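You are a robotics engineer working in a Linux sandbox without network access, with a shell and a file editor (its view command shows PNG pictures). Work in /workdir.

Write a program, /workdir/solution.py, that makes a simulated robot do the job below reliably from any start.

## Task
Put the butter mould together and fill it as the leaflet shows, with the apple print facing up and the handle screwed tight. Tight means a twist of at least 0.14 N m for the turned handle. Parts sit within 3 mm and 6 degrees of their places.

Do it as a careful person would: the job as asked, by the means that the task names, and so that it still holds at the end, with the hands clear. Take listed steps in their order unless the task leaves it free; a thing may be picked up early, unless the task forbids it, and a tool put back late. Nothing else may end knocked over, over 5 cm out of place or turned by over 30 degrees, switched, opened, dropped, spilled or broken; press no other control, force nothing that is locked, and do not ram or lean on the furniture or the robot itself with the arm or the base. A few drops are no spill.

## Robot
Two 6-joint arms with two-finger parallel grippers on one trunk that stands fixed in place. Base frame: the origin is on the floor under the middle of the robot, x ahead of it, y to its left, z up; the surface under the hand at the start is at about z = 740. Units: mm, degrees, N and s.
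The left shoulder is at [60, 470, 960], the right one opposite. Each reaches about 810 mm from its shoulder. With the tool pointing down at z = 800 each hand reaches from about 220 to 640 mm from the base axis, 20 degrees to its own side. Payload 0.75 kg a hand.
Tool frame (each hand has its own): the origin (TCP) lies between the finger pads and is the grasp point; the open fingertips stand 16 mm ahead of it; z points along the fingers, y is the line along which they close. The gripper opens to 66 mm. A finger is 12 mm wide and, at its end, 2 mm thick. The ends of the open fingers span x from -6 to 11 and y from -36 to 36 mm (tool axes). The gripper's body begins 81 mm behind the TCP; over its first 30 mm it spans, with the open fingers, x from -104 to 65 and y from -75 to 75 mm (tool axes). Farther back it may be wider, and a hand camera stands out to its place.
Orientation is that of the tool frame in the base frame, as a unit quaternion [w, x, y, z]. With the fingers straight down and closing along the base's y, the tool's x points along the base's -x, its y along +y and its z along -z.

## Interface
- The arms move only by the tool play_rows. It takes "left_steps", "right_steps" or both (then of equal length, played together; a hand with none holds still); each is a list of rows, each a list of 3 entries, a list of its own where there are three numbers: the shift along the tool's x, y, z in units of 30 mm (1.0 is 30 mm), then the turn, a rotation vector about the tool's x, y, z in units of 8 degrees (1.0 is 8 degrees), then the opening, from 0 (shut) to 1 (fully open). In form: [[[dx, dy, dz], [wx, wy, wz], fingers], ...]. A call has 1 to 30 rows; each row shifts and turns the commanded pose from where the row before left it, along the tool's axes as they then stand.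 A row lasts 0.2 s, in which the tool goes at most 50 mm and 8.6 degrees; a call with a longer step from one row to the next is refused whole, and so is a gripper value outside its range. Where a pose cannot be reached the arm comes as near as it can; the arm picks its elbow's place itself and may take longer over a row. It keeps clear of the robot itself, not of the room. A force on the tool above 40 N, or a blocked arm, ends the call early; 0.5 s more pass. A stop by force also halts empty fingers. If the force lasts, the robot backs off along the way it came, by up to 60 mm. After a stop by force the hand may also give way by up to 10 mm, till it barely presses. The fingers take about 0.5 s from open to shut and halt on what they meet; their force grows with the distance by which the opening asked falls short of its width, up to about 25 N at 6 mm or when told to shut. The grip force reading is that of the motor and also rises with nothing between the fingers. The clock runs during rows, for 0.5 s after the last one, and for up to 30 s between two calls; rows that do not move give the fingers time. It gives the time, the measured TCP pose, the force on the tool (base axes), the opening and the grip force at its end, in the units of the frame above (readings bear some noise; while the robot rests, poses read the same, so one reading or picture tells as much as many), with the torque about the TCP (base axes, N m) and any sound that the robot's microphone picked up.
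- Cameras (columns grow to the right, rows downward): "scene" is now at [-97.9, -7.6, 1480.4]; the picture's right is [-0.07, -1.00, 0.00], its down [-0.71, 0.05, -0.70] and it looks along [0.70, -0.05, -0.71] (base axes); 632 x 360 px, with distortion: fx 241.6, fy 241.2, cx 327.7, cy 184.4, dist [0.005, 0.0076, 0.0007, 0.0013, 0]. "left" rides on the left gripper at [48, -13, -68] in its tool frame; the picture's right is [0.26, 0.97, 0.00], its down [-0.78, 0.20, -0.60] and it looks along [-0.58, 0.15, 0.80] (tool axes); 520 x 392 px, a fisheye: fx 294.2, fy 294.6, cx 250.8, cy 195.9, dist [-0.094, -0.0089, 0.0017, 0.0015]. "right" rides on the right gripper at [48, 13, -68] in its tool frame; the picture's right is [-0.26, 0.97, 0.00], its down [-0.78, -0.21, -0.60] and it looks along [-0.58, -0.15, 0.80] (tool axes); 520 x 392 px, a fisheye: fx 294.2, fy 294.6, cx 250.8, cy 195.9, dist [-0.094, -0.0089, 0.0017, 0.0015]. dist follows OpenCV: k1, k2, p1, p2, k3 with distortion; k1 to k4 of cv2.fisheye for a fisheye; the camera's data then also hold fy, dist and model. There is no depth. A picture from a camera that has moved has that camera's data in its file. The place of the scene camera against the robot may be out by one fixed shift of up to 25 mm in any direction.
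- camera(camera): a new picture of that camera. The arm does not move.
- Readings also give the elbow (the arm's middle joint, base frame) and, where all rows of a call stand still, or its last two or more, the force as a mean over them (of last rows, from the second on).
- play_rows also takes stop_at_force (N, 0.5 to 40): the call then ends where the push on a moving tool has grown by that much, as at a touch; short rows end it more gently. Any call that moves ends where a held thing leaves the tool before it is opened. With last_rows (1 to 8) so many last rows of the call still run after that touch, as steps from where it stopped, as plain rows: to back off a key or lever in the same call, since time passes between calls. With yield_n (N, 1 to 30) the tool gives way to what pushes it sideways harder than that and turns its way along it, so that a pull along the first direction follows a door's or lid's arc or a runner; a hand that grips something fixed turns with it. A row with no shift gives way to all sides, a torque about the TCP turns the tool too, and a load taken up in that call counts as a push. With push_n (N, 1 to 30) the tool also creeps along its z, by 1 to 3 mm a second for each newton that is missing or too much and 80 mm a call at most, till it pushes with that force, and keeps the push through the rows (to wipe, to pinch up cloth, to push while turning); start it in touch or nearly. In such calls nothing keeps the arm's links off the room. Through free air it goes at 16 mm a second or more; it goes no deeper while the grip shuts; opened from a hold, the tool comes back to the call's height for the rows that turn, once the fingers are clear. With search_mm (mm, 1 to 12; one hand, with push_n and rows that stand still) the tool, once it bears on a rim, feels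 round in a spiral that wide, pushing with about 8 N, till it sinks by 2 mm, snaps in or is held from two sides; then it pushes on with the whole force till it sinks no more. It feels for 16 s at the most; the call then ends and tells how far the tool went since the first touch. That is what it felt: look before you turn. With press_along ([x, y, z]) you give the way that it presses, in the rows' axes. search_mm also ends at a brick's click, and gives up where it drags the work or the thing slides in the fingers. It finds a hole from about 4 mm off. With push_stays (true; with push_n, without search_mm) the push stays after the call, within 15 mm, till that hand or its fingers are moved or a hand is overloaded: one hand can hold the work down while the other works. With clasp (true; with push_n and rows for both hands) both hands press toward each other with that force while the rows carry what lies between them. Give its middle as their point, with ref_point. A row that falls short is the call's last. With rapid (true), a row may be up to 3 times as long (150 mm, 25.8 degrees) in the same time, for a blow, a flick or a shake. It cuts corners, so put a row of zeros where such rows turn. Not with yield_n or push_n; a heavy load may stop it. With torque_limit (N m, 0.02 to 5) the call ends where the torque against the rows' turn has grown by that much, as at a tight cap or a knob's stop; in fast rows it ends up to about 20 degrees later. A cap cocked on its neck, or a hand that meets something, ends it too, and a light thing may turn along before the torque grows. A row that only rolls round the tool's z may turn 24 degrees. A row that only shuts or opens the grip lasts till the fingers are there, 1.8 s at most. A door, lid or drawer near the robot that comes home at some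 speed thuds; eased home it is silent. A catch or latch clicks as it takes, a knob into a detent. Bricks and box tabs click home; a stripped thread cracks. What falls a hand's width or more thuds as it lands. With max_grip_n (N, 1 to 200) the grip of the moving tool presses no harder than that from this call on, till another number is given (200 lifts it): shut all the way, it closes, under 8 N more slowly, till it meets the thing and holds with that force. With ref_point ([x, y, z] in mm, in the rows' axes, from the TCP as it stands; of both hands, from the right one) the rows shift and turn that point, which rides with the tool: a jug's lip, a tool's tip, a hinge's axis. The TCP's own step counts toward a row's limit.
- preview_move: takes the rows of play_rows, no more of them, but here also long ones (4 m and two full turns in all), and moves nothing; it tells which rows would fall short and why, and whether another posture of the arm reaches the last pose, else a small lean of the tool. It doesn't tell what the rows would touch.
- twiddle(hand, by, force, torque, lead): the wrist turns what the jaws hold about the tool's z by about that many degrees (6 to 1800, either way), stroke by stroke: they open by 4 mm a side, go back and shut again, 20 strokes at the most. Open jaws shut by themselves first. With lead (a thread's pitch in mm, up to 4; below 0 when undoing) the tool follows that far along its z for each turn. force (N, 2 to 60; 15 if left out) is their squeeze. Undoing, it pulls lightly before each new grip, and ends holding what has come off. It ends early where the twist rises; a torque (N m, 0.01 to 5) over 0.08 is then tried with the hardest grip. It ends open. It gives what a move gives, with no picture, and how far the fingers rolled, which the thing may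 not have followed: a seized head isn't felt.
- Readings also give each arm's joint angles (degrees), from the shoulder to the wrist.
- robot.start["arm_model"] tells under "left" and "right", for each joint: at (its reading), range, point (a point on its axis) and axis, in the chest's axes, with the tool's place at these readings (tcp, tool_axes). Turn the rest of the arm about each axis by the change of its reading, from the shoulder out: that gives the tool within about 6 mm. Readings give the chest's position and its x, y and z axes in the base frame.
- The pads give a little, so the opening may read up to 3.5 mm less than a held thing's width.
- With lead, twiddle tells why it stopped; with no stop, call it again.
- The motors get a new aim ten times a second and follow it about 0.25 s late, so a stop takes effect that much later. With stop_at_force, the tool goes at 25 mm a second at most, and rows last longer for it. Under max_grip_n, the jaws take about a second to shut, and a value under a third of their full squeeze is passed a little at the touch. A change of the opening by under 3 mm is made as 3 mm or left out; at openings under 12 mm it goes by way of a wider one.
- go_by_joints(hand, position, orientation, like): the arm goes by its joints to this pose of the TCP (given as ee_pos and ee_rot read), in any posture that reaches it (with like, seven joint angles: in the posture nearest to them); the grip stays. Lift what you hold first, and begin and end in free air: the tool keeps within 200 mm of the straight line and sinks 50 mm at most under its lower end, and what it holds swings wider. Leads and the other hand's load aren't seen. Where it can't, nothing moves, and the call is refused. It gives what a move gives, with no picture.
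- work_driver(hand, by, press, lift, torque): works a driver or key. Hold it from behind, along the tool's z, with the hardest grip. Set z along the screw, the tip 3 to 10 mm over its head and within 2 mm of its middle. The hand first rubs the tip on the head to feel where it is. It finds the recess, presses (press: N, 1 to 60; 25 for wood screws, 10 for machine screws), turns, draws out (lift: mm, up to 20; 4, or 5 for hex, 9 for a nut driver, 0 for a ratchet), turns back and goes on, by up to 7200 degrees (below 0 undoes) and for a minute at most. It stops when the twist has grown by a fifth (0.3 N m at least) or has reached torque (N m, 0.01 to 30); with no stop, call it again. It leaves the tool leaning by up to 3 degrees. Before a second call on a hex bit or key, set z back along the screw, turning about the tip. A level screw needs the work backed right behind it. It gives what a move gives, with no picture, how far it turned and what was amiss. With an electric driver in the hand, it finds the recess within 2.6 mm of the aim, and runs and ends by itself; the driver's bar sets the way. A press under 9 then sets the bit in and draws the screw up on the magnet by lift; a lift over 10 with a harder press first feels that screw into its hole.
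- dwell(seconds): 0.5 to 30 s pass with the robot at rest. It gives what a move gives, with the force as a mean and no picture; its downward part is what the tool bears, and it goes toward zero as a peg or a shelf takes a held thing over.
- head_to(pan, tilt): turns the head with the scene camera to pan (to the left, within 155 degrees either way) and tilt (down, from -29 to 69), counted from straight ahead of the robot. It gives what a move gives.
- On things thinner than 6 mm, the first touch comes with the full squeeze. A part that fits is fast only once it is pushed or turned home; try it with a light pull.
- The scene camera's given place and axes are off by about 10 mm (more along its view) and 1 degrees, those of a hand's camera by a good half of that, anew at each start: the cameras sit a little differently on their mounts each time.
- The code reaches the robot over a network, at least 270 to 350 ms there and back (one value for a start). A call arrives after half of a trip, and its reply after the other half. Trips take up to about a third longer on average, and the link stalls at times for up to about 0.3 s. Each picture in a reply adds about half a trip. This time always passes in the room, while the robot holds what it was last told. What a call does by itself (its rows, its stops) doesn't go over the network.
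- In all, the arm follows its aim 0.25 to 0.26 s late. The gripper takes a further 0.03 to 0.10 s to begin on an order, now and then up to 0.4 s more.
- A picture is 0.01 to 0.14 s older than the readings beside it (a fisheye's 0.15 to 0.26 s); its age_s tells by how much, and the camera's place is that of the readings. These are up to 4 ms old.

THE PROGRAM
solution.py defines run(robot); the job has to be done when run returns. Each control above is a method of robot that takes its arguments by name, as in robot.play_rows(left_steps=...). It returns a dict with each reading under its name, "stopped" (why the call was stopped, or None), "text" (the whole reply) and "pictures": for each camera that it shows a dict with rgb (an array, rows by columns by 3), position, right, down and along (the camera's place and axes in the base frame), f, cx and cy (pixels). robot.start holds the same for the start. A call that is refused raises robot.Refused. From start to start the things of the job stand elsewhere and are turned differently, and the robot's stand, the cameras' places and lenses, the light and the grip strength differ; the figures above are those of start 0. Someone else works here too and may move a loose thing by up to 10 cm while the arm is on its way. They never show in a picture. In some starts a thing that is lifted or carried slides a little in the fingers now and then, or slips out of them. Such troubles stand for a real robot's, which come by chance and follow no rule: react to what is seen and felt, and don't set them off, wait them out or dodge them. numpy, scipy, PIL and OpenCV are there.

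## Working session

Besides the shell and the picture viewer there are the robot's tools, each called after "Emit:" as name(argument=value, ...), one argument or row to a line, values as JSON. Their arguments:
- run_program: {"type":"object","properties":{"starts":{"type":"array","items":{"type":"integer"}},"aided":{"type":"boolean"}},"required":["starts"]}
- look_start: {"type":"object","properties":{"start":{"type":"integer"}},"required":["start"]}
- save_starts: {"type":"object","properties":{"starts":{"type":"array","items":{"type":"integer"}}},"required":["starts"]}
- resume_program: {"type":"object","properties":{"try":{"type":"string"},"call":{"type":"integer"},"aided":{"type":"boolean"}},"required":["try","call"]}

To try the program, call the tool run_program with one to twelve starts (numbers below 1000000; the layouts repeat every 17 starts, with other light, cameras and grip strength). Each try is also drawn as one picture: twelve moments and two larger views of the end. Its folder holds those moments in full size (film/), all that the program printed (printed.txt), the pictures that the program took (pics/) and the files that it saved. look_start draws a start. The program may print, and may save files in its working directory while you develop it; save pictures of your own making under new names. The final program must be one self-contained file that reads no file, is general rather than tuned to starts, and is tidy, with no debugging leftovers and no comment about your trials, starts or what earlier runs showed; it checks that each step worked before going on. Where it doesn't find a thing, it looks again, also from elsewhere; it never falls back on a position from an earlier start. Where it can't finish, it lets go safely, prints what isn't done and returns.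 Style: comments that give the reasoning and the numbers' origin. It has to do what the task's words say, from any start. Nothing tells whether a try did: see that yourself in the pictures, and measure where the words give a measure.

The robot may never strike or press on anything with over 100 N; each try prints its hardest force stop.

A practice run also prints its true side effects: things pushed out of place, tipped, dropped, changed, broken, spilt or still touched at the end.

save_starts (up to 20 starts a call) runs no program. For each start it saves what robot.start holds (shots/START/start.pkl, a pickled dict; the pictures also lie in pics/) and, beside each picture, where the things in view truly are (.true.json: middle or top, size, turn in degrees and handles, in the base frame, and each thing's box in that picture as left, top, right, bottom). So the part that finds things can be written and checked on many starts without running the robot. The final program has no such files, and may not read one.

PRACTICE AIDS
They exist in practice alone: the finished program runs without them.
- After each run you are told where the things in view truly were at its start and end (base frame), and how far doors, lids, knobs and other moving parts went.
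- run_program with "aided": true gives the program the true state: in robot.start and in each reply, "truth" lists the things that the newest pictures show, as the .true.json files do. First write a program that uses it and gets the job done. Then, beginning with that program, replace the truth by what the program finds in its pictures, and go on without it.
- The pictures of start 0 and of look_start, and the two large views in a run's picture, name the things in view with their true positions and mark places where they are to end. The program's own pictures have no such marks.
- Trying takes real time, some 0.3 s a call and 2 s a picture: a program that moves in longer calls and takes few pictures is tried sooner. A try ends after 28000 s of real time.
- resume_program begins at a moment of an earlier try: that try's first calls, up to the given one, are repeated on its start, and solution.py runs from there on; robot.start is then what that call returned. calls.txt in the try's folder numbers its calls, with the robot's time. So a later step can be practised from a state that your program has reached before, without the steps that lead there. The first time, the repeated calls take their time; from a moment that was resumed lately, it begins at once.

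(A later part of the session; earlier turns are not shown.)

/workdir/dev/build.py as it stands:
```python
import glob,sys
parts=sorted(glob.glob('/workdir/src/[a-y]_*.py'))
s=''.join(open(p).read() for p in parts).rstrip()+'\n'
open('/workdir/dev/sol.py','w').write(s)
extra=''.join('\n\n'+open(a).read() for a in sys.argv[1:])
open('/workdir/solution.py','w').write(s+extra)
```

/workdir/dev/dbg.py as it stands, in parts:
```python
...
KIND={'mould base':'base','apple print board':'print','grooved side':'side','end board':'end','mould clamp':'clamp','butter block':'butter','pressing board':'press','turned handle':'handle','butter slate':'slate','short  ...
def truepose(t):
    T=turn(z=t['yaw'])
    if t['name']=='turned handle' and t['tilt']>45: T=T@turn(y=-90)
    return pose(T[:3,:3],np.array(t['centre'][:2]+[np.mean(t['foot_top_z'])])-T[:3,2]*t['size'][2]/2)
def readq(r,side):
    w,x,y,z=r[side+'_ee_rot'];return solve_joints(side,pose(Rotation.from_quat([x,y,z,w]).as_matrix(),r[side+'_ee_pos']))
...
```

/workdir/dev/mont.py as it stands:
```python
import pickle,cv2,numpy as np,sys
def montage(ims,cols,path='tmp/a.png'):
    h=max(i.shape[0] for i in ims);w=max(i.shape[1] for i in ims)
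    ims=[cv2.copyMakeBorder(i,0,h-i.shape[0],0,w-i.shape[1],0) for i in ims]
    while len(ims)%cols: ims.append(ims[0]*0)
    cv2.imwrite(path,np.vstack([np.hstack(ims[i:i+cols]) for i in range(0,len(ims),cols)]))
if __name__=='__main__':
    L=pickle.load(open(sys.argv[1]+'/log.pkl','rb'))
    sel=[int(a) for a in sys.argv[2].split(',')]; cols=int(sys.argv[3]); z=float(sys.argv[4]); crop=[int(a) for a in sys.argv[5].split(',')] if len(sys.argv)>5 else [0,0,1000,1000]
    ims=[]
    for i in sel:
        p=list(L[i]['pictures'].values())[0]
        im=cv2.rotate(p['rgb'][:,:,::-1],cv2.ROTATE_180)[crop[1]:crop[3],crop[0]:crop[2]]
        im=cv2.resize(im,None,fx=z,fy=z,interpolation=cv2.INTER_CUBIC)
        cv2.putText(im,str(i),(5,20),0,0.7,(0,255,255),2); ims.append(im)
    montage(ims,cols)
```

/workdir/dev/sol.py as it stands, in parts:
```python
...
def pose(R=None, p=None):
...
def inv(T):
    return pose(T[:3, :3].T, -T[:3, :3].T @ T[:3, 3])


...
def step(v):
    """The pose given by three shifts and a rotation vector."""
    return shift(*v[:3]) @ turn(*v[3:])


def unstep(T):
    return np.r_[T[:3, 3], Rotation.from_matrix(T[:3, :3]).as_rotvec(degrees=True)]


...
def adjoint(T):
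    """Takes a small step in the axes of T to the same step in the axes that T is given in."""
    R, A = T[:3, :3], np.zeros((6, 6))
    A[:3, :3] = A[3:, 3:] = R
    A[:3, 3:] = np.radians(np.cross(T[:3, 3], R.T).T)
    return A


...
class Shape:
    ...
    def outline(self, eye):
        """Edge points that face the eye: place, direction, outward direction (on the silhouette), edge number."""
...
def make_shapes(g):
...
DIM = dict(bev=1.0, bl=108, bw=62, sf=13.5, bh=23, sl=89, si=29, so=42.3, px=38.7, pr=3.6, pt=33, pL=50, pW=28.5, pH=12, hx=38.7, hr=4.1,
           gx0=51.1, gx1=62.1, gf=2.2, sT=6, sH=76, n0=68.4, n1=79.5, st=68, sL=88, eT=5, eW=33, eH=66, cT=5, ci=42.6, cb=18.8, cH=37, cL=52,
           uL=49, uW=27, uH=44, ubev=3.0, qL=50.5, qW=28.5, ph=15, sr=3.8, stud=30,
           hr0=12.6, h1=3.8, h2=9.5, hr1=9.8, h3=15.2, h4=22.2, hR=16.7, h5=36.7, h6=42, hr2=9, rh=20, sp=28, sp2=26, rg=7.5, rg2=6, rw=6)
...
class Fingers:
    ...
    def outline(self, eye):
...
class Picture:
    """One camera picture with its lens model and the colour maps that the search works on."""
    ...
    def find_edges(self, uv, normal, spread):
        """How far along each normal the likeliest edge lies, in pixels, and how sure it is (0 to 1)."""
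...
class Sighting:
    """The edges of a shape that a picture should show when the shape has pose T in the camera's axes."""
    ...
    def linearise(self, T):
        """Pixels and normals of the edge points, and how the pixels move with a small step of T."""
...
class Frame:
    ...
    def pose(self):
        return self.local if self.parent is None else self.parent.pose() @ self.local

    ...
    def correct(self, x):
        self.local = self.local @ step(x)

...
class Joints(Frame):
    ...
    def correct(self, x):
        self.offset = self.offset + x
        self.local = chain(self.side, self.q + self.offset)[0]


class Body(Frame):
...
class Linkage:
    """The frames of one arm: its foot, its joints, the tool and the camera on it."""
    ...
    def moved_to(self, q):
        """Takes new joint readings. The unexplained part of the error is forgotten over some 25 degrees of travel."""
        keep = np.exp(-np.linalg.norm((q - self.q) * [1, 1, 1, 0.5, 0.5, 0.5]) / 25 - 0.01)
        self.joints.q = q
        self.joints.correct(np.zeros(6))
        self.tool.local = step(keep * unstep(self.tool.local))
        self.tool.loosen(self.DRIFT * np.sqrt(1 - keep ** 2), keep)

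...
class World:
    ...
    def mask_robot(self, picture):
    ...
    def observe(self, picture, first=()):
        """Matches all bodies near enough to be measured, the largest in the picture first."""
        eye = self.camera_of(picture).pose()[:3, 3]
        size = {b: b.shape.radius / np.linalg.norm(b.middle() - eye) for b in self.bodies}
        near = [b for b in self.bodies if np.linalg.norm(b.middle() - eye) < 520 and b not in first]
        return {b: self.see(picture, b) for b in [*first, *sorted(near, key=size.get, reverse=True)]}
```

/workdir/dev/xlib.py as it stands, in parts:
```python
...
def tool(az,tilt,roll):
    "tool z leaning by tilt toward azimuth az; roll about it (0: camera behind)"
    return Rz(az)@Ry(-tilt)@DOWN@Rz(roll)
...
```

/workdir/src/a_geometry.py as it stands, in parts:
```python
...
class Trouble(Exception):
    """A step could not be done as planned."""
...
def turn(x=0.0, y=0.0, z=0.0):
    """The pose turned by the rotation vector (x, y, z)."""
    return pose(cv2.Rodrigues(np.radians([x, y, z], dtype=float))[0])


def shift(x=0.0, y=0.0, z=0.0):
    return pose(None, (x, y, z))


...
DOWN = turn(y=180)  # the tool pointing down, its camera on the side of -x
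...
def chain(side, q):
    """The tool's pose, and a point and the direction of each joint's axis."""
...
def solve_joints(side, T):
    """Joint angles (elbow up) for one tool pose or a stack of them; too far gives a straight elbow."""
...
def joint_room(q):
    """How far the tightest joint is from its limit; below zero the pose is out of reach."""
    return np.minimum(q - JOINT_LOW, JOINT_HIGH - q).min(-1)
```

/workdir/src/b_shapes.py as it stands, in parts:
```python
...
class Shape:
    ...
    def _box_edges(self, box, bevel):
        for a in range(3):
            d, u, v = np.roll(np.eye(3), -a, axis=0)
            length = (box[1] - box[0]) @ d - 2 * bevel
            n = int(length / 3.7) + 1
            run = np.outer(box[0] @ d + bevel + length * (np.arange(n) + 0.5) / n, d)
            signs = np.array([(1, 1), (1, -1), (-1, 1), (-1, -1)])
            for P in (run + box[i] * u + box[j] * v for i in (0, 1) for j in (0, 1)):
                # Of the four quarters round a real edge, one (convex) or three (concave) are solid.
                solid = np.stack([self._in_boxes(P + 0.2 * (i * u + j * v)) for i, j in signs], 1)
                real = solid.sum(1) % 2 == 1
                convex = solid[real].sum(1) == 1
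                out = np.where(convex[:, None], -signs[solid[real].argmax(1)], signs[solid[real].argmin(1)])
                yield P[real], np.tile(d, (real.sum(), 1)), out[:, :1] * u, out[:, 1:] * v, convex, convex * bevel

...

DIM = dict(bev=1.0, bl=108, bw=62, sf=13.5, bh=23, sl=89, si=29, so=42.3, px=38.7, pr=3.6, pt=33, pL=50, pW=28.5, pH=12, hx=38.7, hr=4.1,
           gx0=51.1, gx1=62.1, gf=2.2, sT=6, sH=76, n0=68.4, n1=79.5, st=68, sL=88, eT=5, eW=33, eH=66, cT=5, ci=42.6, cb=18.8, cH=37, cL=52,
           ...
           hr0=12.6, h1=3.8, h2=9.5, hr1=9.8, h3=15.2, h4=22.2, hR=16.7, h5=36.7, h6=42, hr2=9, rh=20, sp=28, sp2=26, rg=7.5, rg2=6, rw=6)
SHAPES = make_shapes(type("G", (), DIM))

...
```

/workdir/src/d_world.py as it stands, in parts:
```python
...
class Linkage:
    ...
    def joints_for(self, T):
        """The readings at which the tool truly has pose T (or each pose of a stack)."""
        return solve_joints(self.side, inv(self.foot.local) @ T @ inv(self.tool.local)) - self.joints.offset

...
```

```bash
cd /workdir; echo $PYTHONPATH; python dev/t1.py 2>&1 | cut -c1-210
```

```text
left 1.0 [ 0.55  0.58 -6.08  0.18  0.33 -0.33] [0.46 0.37 0.19 0.25 0.26 0.08] 0.049790143966674805
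left 0.9568429827690125 [ 0.41  0.7  -6.04  0.28  0.41 -0.31] [0.37 0.3  0.17 0.2  0.22 0.07] 0.0037953853607177734
right 0.9562302589416504 [-1.84  1.17 -3.13 -0.07 -0.06 -0.24] [0.47 0.38 0.19 0.26 0.27 0.09] 0.036492109298706055
right 0.9441838358129774 [-1.95  1.33 -3.13  0.03 -0.02 -0.24] [0.35 0.31 0.17 0.21 0.21 0.07] 0.003814697265625
33 left 0.19 base:0.83 print:1.00 short rack:0.35 end:1.00 end:0.97 butter:0.73 clamp:1.00 clamp:0.49 handle:0.93 [-0.09 -0.05 -0.02 -0.02  0.04  0.  ]
34 left 0.09 base:0.91 slate:0.04 butter:0.91 [ 0.21 -0.1  -0.06  0.01 -0.01 -0.08]
35 left 0.11 base:0.95 print:0.95 slate:0.08 short rack:0.49 end:1.00 end:0.97 clamp:0.90 clamp:0.99 handle:0.86 [ 0.31 -0.24  0.19  0.05 -0.04 -0.07]
0 right 0.16 base:0.90 slate:0.14 end:0.85 end:0.99 short rack:0.18 clamp:0.85 clamp:0.91 butter:0.71 handle:0.82 [-0.09 -0.09  0.03 -0.03  0.03 -0.01]
1 right 0.1 slate:0.01 end:0.91 end:0.81 short rack:0.59 clamp:0.91 handle:0.86 [ 0.09 -0.01 -0.32 -0.06  0.02 -0.05]
2 right 0.1 slate:0.23 base:0.90 end:0.99 clamp:0.84 short rack:0.77 clamp:0.85 end:0.95 handle:0.92 [-0.22  0.47  0.06  0.05 -0.05  0.05]
3 right 0.09 slate:0.00 base:0.96 clamp:0.91 end:0.92 short rack:0.76 end:0.93 butter:0.81 [-0.06  0.1   0.32  0.    0.03 -0.03]
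4 right 0.08 base:0.93 slate:0.00 clamp:0.82 end:0.75 short rack:0.74 end:0.91 clamp:0.92 handle:0.95 print:0.96 [-0.02  0.15  0.45 -0.03 -0.02 -0.03]
5 right 0.07 slate:0.42 clamp:0.90 clamp:0.92 handle:0.78 [ 0.24 -0.24 -0.04 -0.05  0.1  -0.11]
6 right 0.08 slate:0.76 clamp:0.90 short rack:0.83 handle:0.93 [ 0.15  0.14 -0.16  0.01 -0.    0.04]
7 right 0.09 slate:0.24 clamp:0.91 clamp:0.89 handle:0.86 [-0.18  0.27  0.08 -0.09 -0.01  0.06]
8 right 0.08 clamp:0.93 slate:0.54 base:0.89 clamp:0.88 end:0.94 short rack:0.80 print:0.94 [ 0.36 -0.08 -0.2  -0.1   0.01 -0.04]
9 right 0.09 clamp:0.91 slate:0.43 clamp:0.89 handle:0.80 end:0.74 short rack:0.31 butter:0.94 print:0.90 [ 0.1  -0.21 -0.36  0.02  0.04  0.09]
10 right 0.07 clamp:0.81 slate:0.58 handle:0.85 short rack:0.88 [ 0.    0.05 -0.05 -0.11 -0.02  0.08]
11 right 0.1 base:0.95 slate:0.32 end:0.93 short rack:0.02 end:1.00 clamp:0.82 clamp:0.89 handle:0.87 [-0.05  0.25  0.1   0.01 -0.03  0.07]
12 right 0.08 slate:0.00 end:0.80 end:0.97 short rack:0.50 clamp:0.81 [ 0.17 -0.02  0.01  0.01  0.    0.03]
13 right 0.07 base:0.88 end:0.90 short rack:0.72 end:1.00 clamp:0.86 handle:0.90 [-0.22  0.05  0.31  0.   -0.03  0.06]
14 right 0.07 base:0.96 slate:0.00 clamp:0.88 end:0.91 short rack:0.82 end:0.87 [ 0.01  0.11  0.25  0.06 -0.05  0.06]
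15 right 0.08 base:0.96 clamp:0.82 slate:0.00 end:0.94 end:0.90 short rack:0.49 handle:0.84 print:0.99 [-0.02  0.24  0.3  -0.08  0.02 -0.03]
16 right 0.07 clamp:0.90 end:0.96 end:0.94 short rack:0.22 slate:0.00 handle:0.81 [-0.1   0.06  0.41 -0.06 -0.12  0.1 ]
17 right 0.06 end:0.84 slate:0.00 clamp:0.90 clamp:0.89 handle:0.81 [-0.19 -0.   -0.18 -0.02 -0.09 -0.07]
18 right 0.08 slate:0.05 clamp:0.92 short rack:0.73 handle:0.83 [ 0.32  0.01 -0.47  0.04  0.    0.11]
19 right 0.09 clamp:0.92 slate:0.00 base:0.85 handle:0.82 end:0.96 short rack:0.75 end:0.85 [ 0.08  0.02  0.13  0.15 -0.05  0.04]
20 right 0.09 clamp:0.81 base:0.91 slate:0.00 short rack:0.75 end:0.94 end:0.85 [ 0.21  0.02  0.37 -0.    0.03 -0.1 ]
21 right 0.06 butter:0.86 slate:0.99 [ 1.01 -0.9  -0.5   0.1  -0.01  0.21]
22 right 0.08 butter:0.81 base:0.82 print:0.46 slate:0.99 clamp:0.80 clamp:0.80 handle:0.71 [ 0.91 -0.01 -0.6   0.12  0.12  0.08]
23 right 0.09 butter:0.85 base:0.38 print:0.98 slate:0.98 clamp:0.78 short rack:0.79 end:0.89 clamp:0.92 end:0.96 handle:0.84 [ 0.71  0.22 -0.75  0.06  0.21  0.01]
24 right 0.08 butter:0.80 base:0.99 slate:0.93 print:0.98 short rack:0.84 press:0.98 [-0.07  0.44 -0.56 -0.31 -0.08 -0.01]
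25 right 0.07 butter:0.87 slate:0.96 base:0.88 print:0.81 [-0.17  0.03 -0.7  -0.18 -0.16  0.02]
26 right 0.05 base:0.78 butter:0.91 print:1.00 [ 0.01 -0.38 -0.67 -0.13 -0.15 -0.01]
27 right 0.07 clamp:1.00 slate:0.00 end:0.78 short rack:0.69 clamp:0.87 handle:0.78 [-0.06  0.19  0.35 -0.01 -0.03 -0.03]
28 right 0.07 slate:0.00 clamp:0.79 clamp:0.86 handle:0.80 [-0.33 -0.13  0.16 -0.11 -0.    0.1 ]
29 right 0.07 clamp:0.90 end:1.00 clamp:0.90 short rack:0.54 handle:0.84 [-0.12  0.04 -0.14 -0.02  0.13  0.03]
30 right 0.08 clamp:0.81 slate:0.00 base:0.74 clamp:0.91 handle:0.87 end:0.90 short rack:0.71 end:0.88 [0.33 0.28 0.17 0.04 0.03 0.  ]
31 right 0.1 clamp:0.90 slate:0.00 clamp:0.92 base:0.93 handle:0.82 end:0.85 short rack:0.75 end:0.90 print:0.76 [ 0.85 -0.06  0.27 -0.05 -0.01  0.01]
32 right 0.08 clamp:0.91 slate:0.00 clamp:0.93 base:0.99 handle:0.82 butter:0.93 print:0.98 [0.12 0.36 0.06 0.09 0.05 0.  ]
33 left 0.12 base:0.84 print:1.00 short rack:0.40 end:0.99 end:0.97 butter:0.74 clamp:0.97 clamp:0.72 handle:0.94 [ 0.12  0.15  0.06 -0.02  0.01  0.07]
34 left 0.09 base:0.91 slate:0.03 butter:0.92 [ 0.19  0.03 -0.04 -0.02  0.02 -0.1 ]
35 left 0.12 base:0.95 print:0.95 slate:0.08 short rack:0.53 end:1.00 end:0.97 clamp:0.89 clamp:1.00 handle:0.86 [ 0.32 -0.14  0.12  0.04 -0.02 -0.04]
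36 left 0.11 base:0.90 side:1.00 side:0.74 slate:0.59 long rack:0.03 short rack:0.62 [-0.4  -0.01 -0.06  0.04 -0.08 -0.1 ]
37 left 0.09 base:0.87 print:0.94 short rack:0.60 end:0.74 [-0.09  0.26 -0.05 -0.    0.   -0.03]
38 left 0.1 base:0.86 slate:0.58 side:0.97 side:0.84 long rack:0.00 print:0.91 [-0.37 -0.06  0.05 -0.09  0.08 -0.03]
39 left 0.07 base:0.98 print:0.95 slate:0.71 butter:0.83 clamp:0.82 [-0.14  0.26  0.94 -0.15 -0.04  0.06]
40 left 0.09 base:0.98 print:0.96 butter:0.72 short rack:0.55 end:0.97 [-0.23  0.31  0.61 -0.15 -0.06  0.04]
41 left 0.07 base:0.73 print:0.94 butter:0.95 slate:0.62 short rack:0.84 end:0.85 clamp:0.71 [-0.29  0.13  0.59 -0.02 -0.15 -0.02]
42 left 0.07 base:0.88 print:0.96 butter:0.92 side:0.87 long rack:0.00 [-0.51 -0.19  0.07 -0.01 -0.07  0.01]
43 left 0.07 base:0.76 print:0.93 side:0.97 side:0.89 long rack:0.78 press:1.00 [-0.3  -0.06  0.6  -0.19 -0.11  0.01]
44 left 0.08 base:0.95 print:0.94 butter:0.82 press:0.96 [-0.29 -0.21  0.24 -0.14 -0.03  0.07]
45 left 0.1 side:0.92 side:0.97 long rack:0.00 base:0.98 press:0.96 [ 0.49  0.08  0.5  -0.08 -0.19  0.02]
46 left 0.11 side:0.87 side:0.85 long rack:0.48 base:0.95 press:0.79 print:1.00 [-0.07  0.28 -0.35 -0.02  0.05 -0.07]
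47 left 0.1 side:0.85 side:0.95 long rack:0.81 base:0.99 press:0.88 print:1.00 [-0.17  0.43 -0.82 -0.05  0.13 -0.01]
48 left 0.08 side:0.73 side:0.88 base:0.91 long rack:0.90 press:0.97 print:1.00 [-0.24  0.15 -0.55 -0.18  0.09  0.07]
49 left 0.09 side:0.87 side:0.88 long rack:0.00 press:0.91 [-0.48 -0.4  -0.07 -0.12  0.02  0.01]
50 left 0.09 side:0.95 side:0.94 base:0.97 long rack:0.00 press:0.89 print:0.94 [-0.24 -0.31  0.5  -0.2  -0.09  0.04]
51 left 0.08 side:0.98 side:0.86 base:0.99 long rack:0.02 press:0.93 [-0.09 -0.18  0.55 -0.09 -0.09  0.02]
52 left 0.11 side:0.85 side:0.86 long rack:0.00 base:0.96 press:0.93 print:0.97 [-0.06 -0.07 -0.04 -0.1   0.   -0.03]
53 left 0.09 side:0.80 side:0.80 long rack:0.51 base:0.98 press:0.76 print:0.93 [-0.21  0.38 -0.2  -0.07  0.13  0.04]
54 left 0.09 side:0.84 side:0.85 base:0.95 long rack:0.58 press:0.89 [-0.31  0.26 -0.44 -0.16  0.02  0.14]
55 left 0.09 side:0.94 side:0.84 long rack:0.00 press:0.85 print:0.57 [-0.49 -0.31 -0.24 -0.02 -0.03 -0.33]
56 left 0.1 side:0.82 base:0.98 side:0.90 long rack:0.00 press:0.83 print:0.99 [-0.43 -1.14  0.25 -0.14 -0.01 -0.16]
57 left 0.08 side:0.76 side:0.74 long rack:0.83 press:0.88 base:0.99 print:0.90 [-0.18 -0.57  0.42  0.2   0.03  0.05]
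58 left 0.07 side:0.87 press:0.90 side:0.81 long rack:0.79 base:0.97 [-0.08 -0.47 -0.17  0.14  0.03 -0.01]
59 left 0.06 side:0.82 press:0.90 side:0.89 long rack:0.74 [ 0.37 -0.17 -0.2  -0.03  0.06 -0.05]
60 left 0.06 side:1.00 long rack:0.84 press:0.88 [ 0.    0.1   0.08 -0.13  0.01  0.03]
61 left 0.06 side:0.79 long rack:0.71 press:0.82 [ 0.19 -0.16 -0.5  -0.09 -0.03 -0.1 ]
[ 0.23 -0.04  0.01 -0.83 -0.41  0.62] [ 0.15  0.67 -5.94  0.28  0.55 -0.31]
[ 0.41  0.26 -0.43 -1.23 -0.43 -2.39] [-2.03  1.38 -3.2   0.05  0.03 -0.25]
```

View /workdir/tmp/a.png

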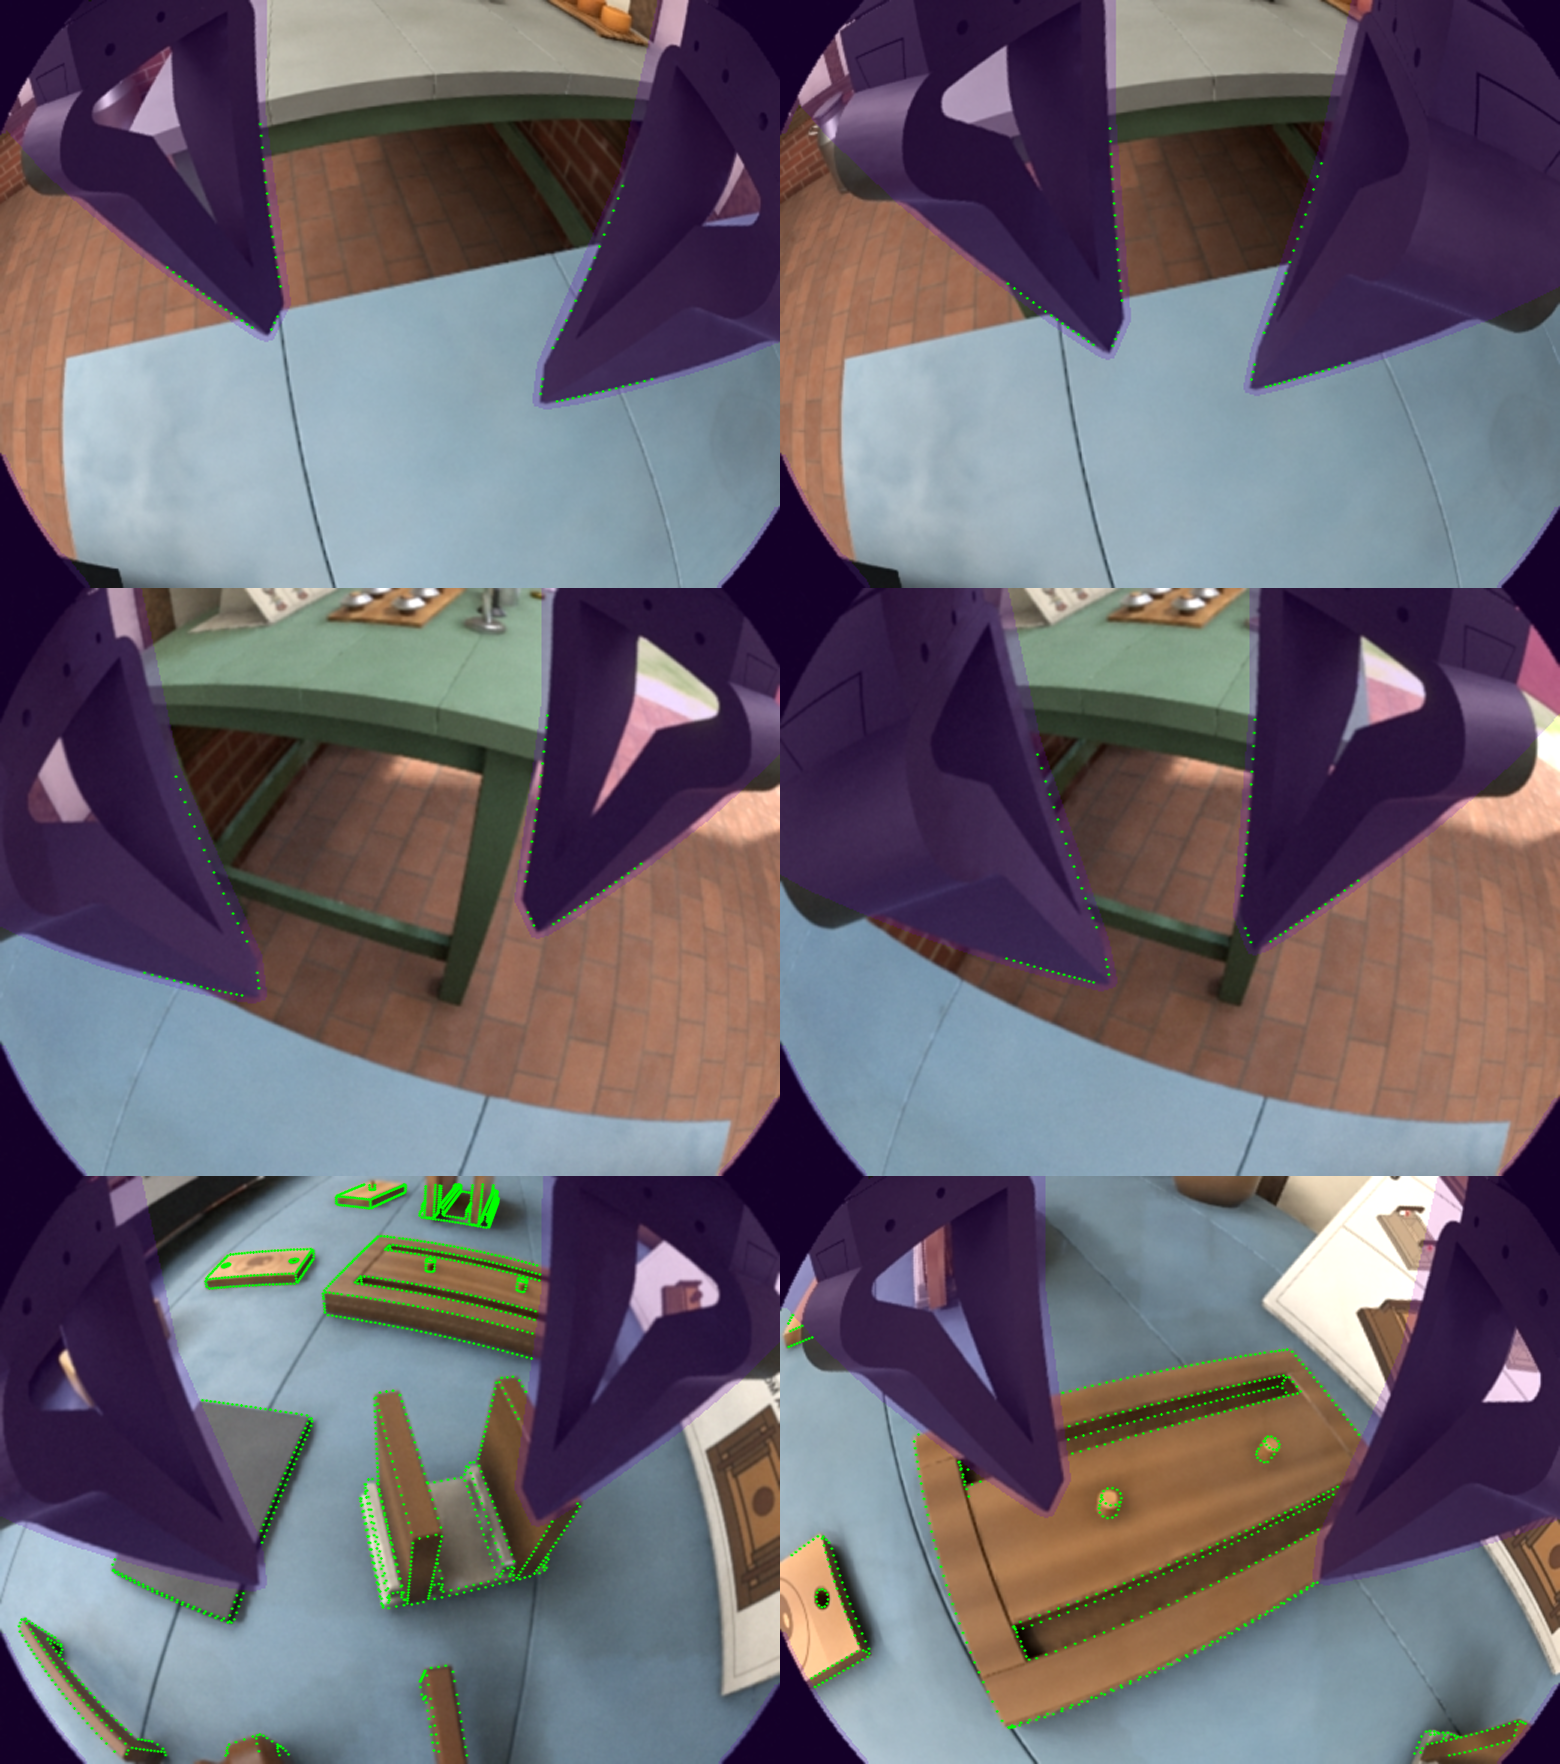

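```bash
cd /workdir; cat > dev/ba2.py <<'EOF'
from dbg import *
import sol
def bundle(W,items,T0,sig0,fixed=('bl',),rounds=(1.5,1.2,1,1,1),skip=()):
    "items: (pic, camera pose); bodies in W static"
    d=dict(DIM);keys=[k for k in d if k not in skip];nd=len(keys);B=W.bodies;nb=len(B);N=nd+6*nb+6*len(items);C=[c for _,c in items]
    for sig in rounds:
        S=make_shapes(type('G',(),d));S1={}
        for k,key in enumerate(keys):
            for e in(.01,-.01):
                s=make_shapes(type('G',(),{**d,key:d[key]+e}))
                if all(len(s[n].points)==len(S[n].points) for n in S): break
            S1[k]=(e,{n:s[n] for n in S if len(s[n].points)==len(S[n].points) and (np.abs(s[n].points-S[n].points).max()>1e-7 or np.abs(s[n].bevel-S[n].bevel).max()>1e-7)})
        for b in B: b.shape=S[b.kind]
        H=np.zeros((N,N));g=np.zeros(N);rs=[]
        for i,(pic,_) in enumerate(items):
            oth=[(b.shape,inv(C[i])@b.pose()) for b in B]
            for bi,b in enumerate(B):
                T=oth[bi][1]
                if np.linalg.norm(T[:3,3])>330: continue
                s=Sighting(pic,b.shape,T,oth)
                if len(s.points)<15: continue
                eye=inv(T)[:3,3];P0=b.shape.outline(eye)[0];idx=np.linalg.norm(s.points[:,None]-P0,axis=2).argmin(1)
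                uv,n,J=s.linearise(T);J=np.einsum('ni,nij->nj',n,J);off,w=pic.find_edges(uv,n,sig)
                w=w/(1+(off/(.6*sig))**2)**2*np.where(s.out.any(1),1,.5);rs+=list(off[w>.2]);w=w/(.09*(2+.5*np.bincount(s.edge,w)[s.edge]))
                cols=[];JJ=[]
                for k,(e,ss) in S1.items():
                    if b.kind in ss:
                        P1=ss[b.kind].outline(eye)[0]
                        if len(P1)==len(P0): cols.append(k);JJ.append(np.clip(((P1-P0)[idx]*J[:,:3]).sum(1)/e,-8,8))
                JJ+=list(J.T)+list((-J@adjoint(inv(T))).T);cols+=list(nd+6*bi+np.arange(6))+list(nd+6*nb+6*i+np.arange(6))
                JJ=np.array(JJ).T;H[np.ix_(cols,cols)]+=JJ.T@(JJ*w[:,None]);g[cols]+=JJ.T@(w*off)
        for k,key in enumerate(keys):
            s_=.02 if key in fixed else 2;H[k,k]+=1/s_**2;g[k]+=(DIM[key]-d[key])/s_**2
        for bi,b in enumerate(B):
            j=nd+6*bi+np.arange(6);H[j,j]+=1/sig0[bi]**2;g[j]+=unstep(inv(b.pose())@T0[bi])/sig0[bi]**2
        j=np.arange(nd+6*nb,N);H[j,j]+=np.tile([1,1,1,10,10,10],len(items))
        x=np.linalg.solve(H,g)
        for k,key in enumerate(keys): d[key]+=x[k]
        for bi,b in enumerate(B): b.correct(x[nd+6*bi:][:6])
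        for i in range(len(C)): C[i]=C[i]@step(x[nd+6*nb+6*i:][:6])
        print(sig,np.std(rs).round(3),len(rs))
    sd=np.sqrt(np.diag(np.linalg.inv(H)))
    print(' '.join(f'{k}={d[k]:.2f}({sd[i]:.2f})' for i,k in enumerate(keys)))
    for bi,b in enumerate(B): print(b.kind,unstep(inv(T0[bi])@b.pose()))
    return d,C
if __name__=='__main__':
    L=pickle.load(open('runs/005_start13/log.pkl','rb'));TH=pickle.load(open('tmp/ba13.pkl','rb'))[1]
    W=World();A={s:Linkage(W,s,readq(L[0]['state'],s)) for s in('left','right')};T0=[];S0=[]
    for t in TH:
        T=truepose(t);sg=np.array([.4,.4,.02,.02,.02,.4] if t['tilt']<45 else [.3,.5,.5,.5,1,.5])
        if KIND[t['name']] in('side','end'): sg[3:5]=.1
        Body(W,KIND[t['name']],None,T,sg);T0.append(T);S0.append(sg)
    items=[]
    for n,i in enumerate([33,34,35]+list(range(62))):
        r=L[i];s=list(r['pictures'])[0]
        for k in A: A[k].moved_to(readq(r['state'],k));A[k].width=66
        p=Picture(r['pictures'][s],A[s]);W.mask_robot(p);o=W.observe(p)
        if n>2: items.append((p,A[s].camera.pose()))
    bundle(W,items,T0,S0)
EOF
time python dev/ba2.py
```

```text
1.5 0.395 24214
1.2 0.309 24225
1 0.256 23428
1 0.251 23747
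1 0.25 24060
bev=0.03(0.06) bl=107.99(0.02) bw=61.73(0.04) sf=12.88(0.12) bh=21.91(0.09) sl=89.22(0.07) si=29.00(0.04) so=42.43(0.05) px=39.06(0.05) pr=3.74(0.04) pt=30.89(0.12) pL=50.08(0.06) pW=28.51(0.04) pH=11.68(0.09) hx=38.74(0.09) hr=4.17(0.06) gx0=51.10(0.05) gx1=62.33(0.05) gf=2.15(0.04) sT=5.94(0.02) sH=74.86(0.08) n0=68.44(0.05) n1=79.68(0.06) st=68.51(0.10) sL=88.01(0.05) eT=5.00(0.02) eW=32.87(0.03) eH=64.89(0.07) cT=4.98(0.02) ci=42.58(0.05) cb=17.94(0.09) cH=34.74(0.07) cL=52.08(0.04) uL=49.16(0.13) uW=26.99(0.11) uH=44.33(0.19) ubev=3.83(0.42) qL=50.19(0.05) qW=28.16(0.04) ph=14.88(0.11) sr=3.73(0.04) stud=28.46(0.16) hr0=12.76(0.03) h1=3.96(0.08) h2=10.06(0.09) hr1=9.88(0.04) h3=15.00(0.09) h4=22.30(0.08) hR=16.61(0.03) h5=36.80(0.08) h6=41.89(0.08) hr2=10.03(0.10) rh=19.26(0.07) sp=28.17(0.03) sp2=26.15(0.03) rg=7.37(0.04) rg2=6.14(0.04) rw=6.16(0.04)
base [ 0.53  0.23  0.01 -0.01  0.03 -0.1 ]
print [ 0.23 -0.92 -0.01 -0.   -0.01  0.01]
side [-0.2  -0.13  0.01  0.09  0.05  0.33]
end [ 0.32 -0.63  0.01  0.03  0.08  0.38]
clamp [-0.42  0.06  0.02  0.01 -0.   -0.03]
side [ 0.65 -0.81 -0.    0.   -0.02  0.34]
end [ 0.17 -0.07 -0.    0.04 -0.03  0.42]
clamp [ 0.13 -0.79  0.01  0.01  0.    0.28]
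butter [ 0.22 -0.47 -0.    0.   -0.    0.26]
press [ 0.33  0.59  0.   -0.01  0.   -0.2 ]
handle [-0.7   0.21 -0.73 -0.43  0.13 -0.  ]
short rack [-0.02  0.08 -0.    0.    0.    0.17]
slate [ 0.18 -0.44 -0.03 -0.    0.01 -0.04]
long rack [-0.13 -0.58 -0.01  0.01 -0.    0.13]
real	0m27.327s
user	0m33.323s
sys	0m0.890s
```

```bash
cd /workdir; python - <<'EOF'
s=open('src/b_shapes.py').read()
i=s.index('DIM = dict(');j=s.index('SHAPES = make')
s=s[:i]+'''DIM = dict(bev=0.0, bl=108, bw=61.8, sf=13, bh=22, sl=89.2, si=29, so=42.4, px=39, pr=3.7, pt=31, pL=50, pW=28.5, pH=11.8, hx=38.8, hr=4.2,
           gx0=51.1, gx1=62.3, gf=2.1, sT=6, sH=75, n0=68.4, n1=79.6, st=68.5, sL=88, eT=5, eW=32.9, eH=65, cT=5, ci=42.6, cb=18, cH=34.8, cL=52,
           uL=49.1, uW=27, uH=44.2, ubev=3.5, qL=50.2, qW=28.2, ph=15, sr=3.75, stud=28.5,
           hr0=12.8, h1=4, h2=10, hr1=9.9, h3=15, h4=22.3, hR=16.7, h5=36.8, h6=42, hr2=10, rh=19.4, sp=28.1, sp2=26.1, rg=7.4, rg2=6.1, rw=6.1)
'''+s[j:]
s=s.replace("length = (box[1] - box[0]) @ d - 2 * bevel","length = (box[1] - box[0]) @ d - 2 * (bevel + 1)").replace("box[0] @ d + bevel + length","box[0] @ d + bevel + 1 + length")
open('src/b_shapes.py','w').write(s)
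EOF
cat > src/f_arm.py <<'EOF'
# -------------------------------------------------------------------- motion

def read_pose(reply, side):
    w, x, y, z = reply[side + "_ee_rot"]
    return pose(Rotation.from_quat([x, y, z, w]).as_matrix(), reply[side + "_ee_pos"])


def between(A, B, n):
    """n poses on the straight way from A to B, the last one B."""
    turning = unstep(inv(A) @ B)[3:]
    return np.array([pose((A @ turn(*turning * t))[:3, :3], A[:3, 3] + t * (B - A)[:3, 3]) for t in np.arange(1, n + 1) / n])


class Arm(Linkage):
    """Drives one arm to true poses. Friction makes every joint stop short of its command, by an
    amount that depends on the way it last turned; that lag is learnt as it goes and added."""

    def __init__(self, world, robot, side):
        self.robot, self.command = robot, read_pose(robot.start, side)
        super().__init__(world, side, solve_joints(side, self.command))
        self.opening, self.width, self.held = 1.0, robot.start[side + "_gripper_width"], None
        # Lag when turning backward and forward; the shoulder's is large only when it lifts.
        self.lag = np.array([[-0.2, -1.2, -0.6, -0.3, -0.3, -0.3], [0.2, 0.0, 0.2, 0.3, 0.3, 0.3]])
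        self.lead = np.zeros(6)

    def pose(self):
        return self.tool.pose()

    def take_readings(self, reply):
        for arm in self.world.arms:
            arm.moved_to(solve_joints(arm.side, read_pose(reply, arm.side)))
            arm.width, arm.reply = reply[arm.side + "_gripper_width"], reply

    def play(self, commands, **options):
        """Plays a list of commanded poses as rows. Returns why the robot stopped early, or None."""
        rows = []
        for target in commands:
            v = unstep(inv(self.command) @ target)
            n = int(max(np.linalg.norm(v[:3]) / 48, np.linalg.norm(v[3:]) / 8.4)) + 1  # a row's limits
            for T in between(self.command, target, n):
                v, self.command = unstep(inv(self.command) @ T), T
                rows.append([(v[:3] / 30).tolist(), (v[3:] / 8).tolist(), self.opening])
        for i in range(0, len(rows), 30):
            reply = self.robot.play_rows(**{self.side + "_steps": rows[i:i + 30]}, **options)
            self.take_readings(reply)
            if reply["stopped"]:
                self.command, self.lead = read_pose(reply, self.side), np.zeros(6)
                return reply["stopped"]
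        return None

    def follow(self, path, learn=True, **options):
        """Runs through a list of joint readings. Do not learn the lag while touching something."""
        way, mark, commands = np.zeros(6, int), self.q, []
        for q, ahead in zip(path, [*path[2:], path[-1], path[-1]]):
            turning = np.abs(ahead - mark) > 0.15
            way = np.where(turning, np.sign(ahead - mark), way).astype(int)
            mark = np.where(turning, ahead, mark)
            self.lead = np.where(way == 0, self.lead, np.where(way > 0, self.lag[1], self.lag[0]))
            commands.append(chain(self.side, q + self.lead)[0])
        stopped = self.play(commands, **options)
        if stopped:
            raise Trouble(f"the {self.side} arm {stopped}")
        if learn:
            short = np.clip(path[-1] - self.q, -1.5, 1.5)
            self.lag += 0.6 * short * np.array([way < 0, way > 0])

    def sweep(self, corners, pace=30.0):
        """Goes through joint readings at an even pace (mm a row), easing in and out, since jerks read as forces."""
        corners = [self.q, *corners]
        fine = np.vstack([[self.q]] + [np.linspace(a, b, 13)[1:] for a, b in zip(corners, corners[1:])])
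        tips = np.array([chain(self.side, q)[0][:3, 3] for q in fine])
        rows = np.maximum(np.linalg.norm(np.diff(tips, axis=0), axis=1) / pace,
                          (np.abs(np.diff(fine, axis=0)) / [4, 4, 4, 6, 6, 7]).max(1))
        rows = np.r_[0, np.cumsum(rows + 1e-9)]
        n = int(rows[-1]) + 3
        ease = np.minimum(np.minimum(np.arange(1, n + 1), np.arange(n, 0, -1)), 2.5)
        self.follow(np.array([np.interp(np.cumsum(ease) / ease.sum() * rows[-1], rows, c) for c in fine.T]).T)

    def line(self, T, pace=6.0, learn=True, **options):
        """Goes straight to a true pose, so many mm a row."""
        v = unstep(inv(self.pose()) @ T)
        n = int(max(np.linalg.norm(v[:3]) / pace, np.linalg.norm(v[3:]) / (0.5 * pace))) + 1
        path = self.joints_for(between(self.pose(), T, n))
        if joint_room(path).min() < -4:
            raise Trouble(f"the {self.side} arm cannot reach")
        self.follow(path, learn, **options)

    def set_opening(self, width, **options):
        self.opening = float(np.clip(width / 66.0, 0, 1))
        self.play([self.command] * 3, **options)

    def picture(self, mask=True):
        picture = Picture(self.robot.camera(camera=self.side)["pictures"][self.side], self)
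        if mask:
            self.world.mask_robot(picture)
        return picture


EOF
cat > dev/rec.py <<'EOF'
import pickle as _pickle
class Recorder:
    def __init__(s,robot):
        s._r=robot;s.start=robot.start;s.Refused=robot.Refused;s.log=[('start',{},dict(robot.start))];s.truth=robot.start.get('truth')
    def __getattr__(s,name):
        f=getattr(s._r,name)
        def g(**kw):
            r=f(**kw);s.log.append((name,kw,dict(r)))
            if r.get('truth'): s.truth=r['truth']
            return r
        return g
    def dump(s):
        out=[]
        for n,kw,r in s.log:
            r=dict(r)
            if r.get('pictures'):
                r['pictures']={k:{**p,'rgb':cv2.imencode('.png',np.asarray(p['rgb']))[1]} for k,p in r['pictures'].items()}
            out.append((n,kw,r))
        _pickle.dump(out,open('log.pkl','wb'))
EOF
cat > dev/x_survey.py <<'EOF'
def aim(x,y,z,az,tilt=0,roll=0):
    return shift(x,y,z)@turn(z=az)@turn(y=-tilt)@DOWN@turn(z=roll)
def run(robot):
    robot=Recorder(robot);W=World();A={s:Arm(W,robot,s) for s in('left','right')}
    try:
        for s,k in(('left',1),('right',-1)):
            a=A[s];a.sweep([a.joints_for(aim(260,k*640,1000,k*40))])
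        a.take_readings(robot.head_to(pan=0,tilt=52));robot.camera(camera='scene')
        for s,k in(('left',1),('right',-1)):
            a=A[s]
            for i,(x,y,z,az,t) in enumerate([(290,420,980,0,0),(290,130,980,0,0),(330,200,960,-50,10),(490,160,970,0,0),(480,330,960,-70,0),(520,440,970,0,0),(400,200,970,70,0)]):
                T=aim(x,k*y,z,k*az,t);q=a.joints_for(T)
                if joint_room(q)<0: print('room',i,joint_room(q))
                a.sweep([q]);a.picture(False)
                print(s,i,unstep(inv(T)@a.pose()).round(1),(q-a.q).round(1),a.lag.round(1).tolist())
                if i==0:
                    a.set_opening(30);a.picture(False);a.opening=1.0
            a.sweep([a.joints_for(aim(260,k*640,1000,k*40))])
    finally: robot.dump()
EOF
python dev/build.py dev/rec.py dev/x_survey.py
```

```text
(no output)
```

Emit:
run_program(
  starts=[12],
  aided=true,
)

```text
start 12: the program ran to its end; ended at 87 s after 38 calls; force stops 0; side effects: none; picture: runs/011_start12/film.png
truly, at the start (base frame, mm): mould base middle [487.0, 41.0, 756.0], turned -92.0 degrees; apple print board middle [339.0, 181.0, 746.0], turned 78.0 degrees; grooved side middle [570.0, 269.0, 786.0], turned -57.0 degrees; end board middle [630.0, -121.0, 781.0], turned -12.0 degrees; mould clamp middle [386.0, -363.0, 759.0], turned 138.0 degrees; grooved side middle [617.0, 299.0, 786.0], turned 123.0 degrees; end board middle [681.0, -132.0, 781.0], turned -12.0 degrees; mould clamp middle [633.0, 48.0, 759.0], turned -72.0 degrees; butter block middle [311.0, 13.0, 762.0], turned -157.0 degrees; pressing board middle [423.0, 414.0, 755.0], turned 84.0 degrees; turned handle middle [576.0, -290.0, 757.0], turned 105.0 degrees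; butter slate middle [445.0, -170.0, 743.0], turned -90.0 degrees; short rack middle [655.0, -127.0, 750.0], turned -102.0 degrees
truly, at the end (base frame, mm): mould base middle [487.0, 41.0, 756.0], turned -92.0 degrees; apple print board middle [339.0, 181.0, 746.0], turned 78.0 degrees; grooved side middle [570.0, 269.0, 786.0], turned -57.0 degrees; end board middle [630.0, -121.0, 781.0], turned -12.0 degrees; mould clamp middle [386.0, -363.0, 759.0], turned 138.0 degrees; grooved side middle [617.0, 299.0, 786.0], turned 123.0 degrees; end board middle [681.0, -132.0, 781.0], turned -12.0 degrees; mould clamp middle [633.0, 48.0, 759.0], turned -72.0 degrees; butter block middle [311.0, 13.0, 762.0], turned -157.0 degrees; pressing board middle [423.0, 414.0, 755.0], turned 84.0 degrees; turned handle middle [576.0, -290.0, 757.0], turned 105.0 degrees
left 0 [-0.7 -1.3 -4.1  1.1 -0.8  0.1] [-0.5  0.7  0.2  1.   0.1 -0.9] [[-0.5, -0.8, -0.6, 0.5, -0.1, -0.9], [-0.1, 0.0, -0.0, 0.9, 0.3, -0.2]]
left 1 [ 2.5  0.4 -4.1  0.5 -0.6 -0. ] [ 0.4  0.9 -0.5 -0.2  0.3  0.4] [[-0.3, -0.8, -0.9, 0.5, -0.1, -0.6], [-0.1, 0.6, -0.0, 0.8, 0.5, -0.2]]
left 2 [-1.2 -0.1 -1.6 -0.  -0.4  0.1] [ 0.   0.2  0.1  0.   0.1 -0.1] [[-0.3, -0.6, -0.9, 0.5, 0.0, -0.6], [-0.1, 0.6, 0.0, 0.8, 0.5, -0.3]]
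left 3 [ 0.7 -0.6  0.  -0.2  0.  -0. ] [ 0.2 -0.1  0.1 -0.2 -0.2  0.2] [[-0.3, -0.6, -0.8, 0.5, 0.0, -0.5], [0.0, 0.5, 0.0, 0.7, 0.3, -0.3]]
left 4 [-1.2 -1.3  3.7  0.5  0.1 -0.2] [ 0.1 -0.4 -0.1  0.2  0.1  0.3] [[-0.3, -0.9, -0.8, 0.6, 0.1, -0.5], [0.1, 0.5, -0.0, 0.7, 0.3, -0.2]]
left 5 [0.7 0.4 3.3 0.3 0.5 0. ] [-0.2 -0.3 -0.2  0.4  0.1 -0.3] [[-0.3, -0.9, -1.0, 0.6, 0.1, -0.7], [-0.0, 0.4, -0.0, 0.9, 0.4, -0.2]]
left 6 [ 0.4  0.1 -0.7 -0.1 -0.3 -0. ] [ 0.2 -0.1  0.3 -0.3 -0.3  0.3] [[-0.2, -0.9, -1.0, 0.6, -0.1, -0.5], [-0.0, 0.4, 0.1, 0.7, 0.4, -0.2]]
right 0 [-0.2  0.5 -3.5 -0.3 -1.1  0.3] [-0.   1.  -0.1 -0.1  0.3 -0.4] [[0.0, -0.4, -0.6, -0.4, 0.0, 0.3], [0.2, 0.0, 0.0, 0.3, 0.3, 0.1]]
right 1 [ 0.1 -0.3 -2.5  0.1 -0.5 -0.2] [-0.2  0.3  0.1  0.5 -0.2 -0.1] [[0.0, -0.4, -0.5, -0.4, 0.0, 0.3], [0.1, 0.2, 0.0, 0.3, 0.2, 0.0]]
right 2 [-1.4  1.4  0.5 -0.2  0.2  0.5] [-0.2 -0.3  0.4 -0.1 -0.2 -0.6] [[-0.1, -0.7, -0.5, -0.4, -0.1, -0.1], [0.1, 0.2, 0.3, 0.2, 0.2, 0.0]]
right 3 [-1.   0.3 -1.3  0.2 -0.2 -0.2] [-0.1 -0.3  0.7  0.3 -0.4  0.2] [[-0.1, -0.7, -0.1, -0.2, -0.1, -0.1], [0.1, 0.0, 0.3, 0.2, -0.1, 0.1]]
right 4 [-1.8  1.   2.5 -0.5 -0.1 -0. ] [-0.1 -0.4  0.1 -0.4 -0.1  0. ] [[-0.2, -0.9, -0.1, -0.2, -0.1, -0.1], [0.1, 0.0, 0.3, -0.0, -0.1, 0.1]]
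right 5 [ 0.9  1.7 -0.3 -0.3  0.2 -0.2] [-0.1  0.   0.  -0.4 -0.3  0.2] [[-0.2, -0.9, -0.1, -0.4, -0.1, -0.1], [0.1, 0.0, 0.3, -0.0, -0.2, 0.3]]
right 6 [-0.6  0.6  0.1  0.2 -0.1 -0.2] [ 0.1 -0.2  0.3  0.1 -0.3  0.3] [[-0.2, -1.0, -0.1, -0.3, -0.3, -0.1], [0.1, 0.0, 0.5, -0.0, -0.2, 0.4]]
```

```bash
cd /workdir; cat >> dev/dbg.py <<'EOF'
def load(run):
    L=pickle.load(open(glob.glob(f'/workdir/runs/{run}*')[0]+'/log.pkl','rb'))
    for n,kw,r in L:
        for p in (r.get('pictures') or {}).values(): p['rgb']=cv2.imdecode(p['rgb'],1)
    return L
def shots(L): return [(i,k,p) for i,(n,kw,r) in enumerate(L) if n=='camera' for k,p in r['pictures'].items()]
def raw(p,z=1,text=''):
    im=p['rgb'][:,:,::-1].copy()
    if p['model']=='fisheye': im=cv2.rotate(im,cv2.ROTATE_180)
    im=cv2.resize(im,None,fx=z,fy=z,interpolation=cv2.INTER_CUBIC if z>1 else cv2.INTER_AREA);cv2.putText(im,str(text),(5,20),0,.6,(0,255,255),2);return im
EOF
python - <<'EOF'
import sys; sys.path.insert(0,'dev')
from dbg import *
montage([raw(p,.8 if k!='scene' else .66,i) for i,k,p in shots(load('011'))][:16],4)
EOF
```

```text
(no output)
```

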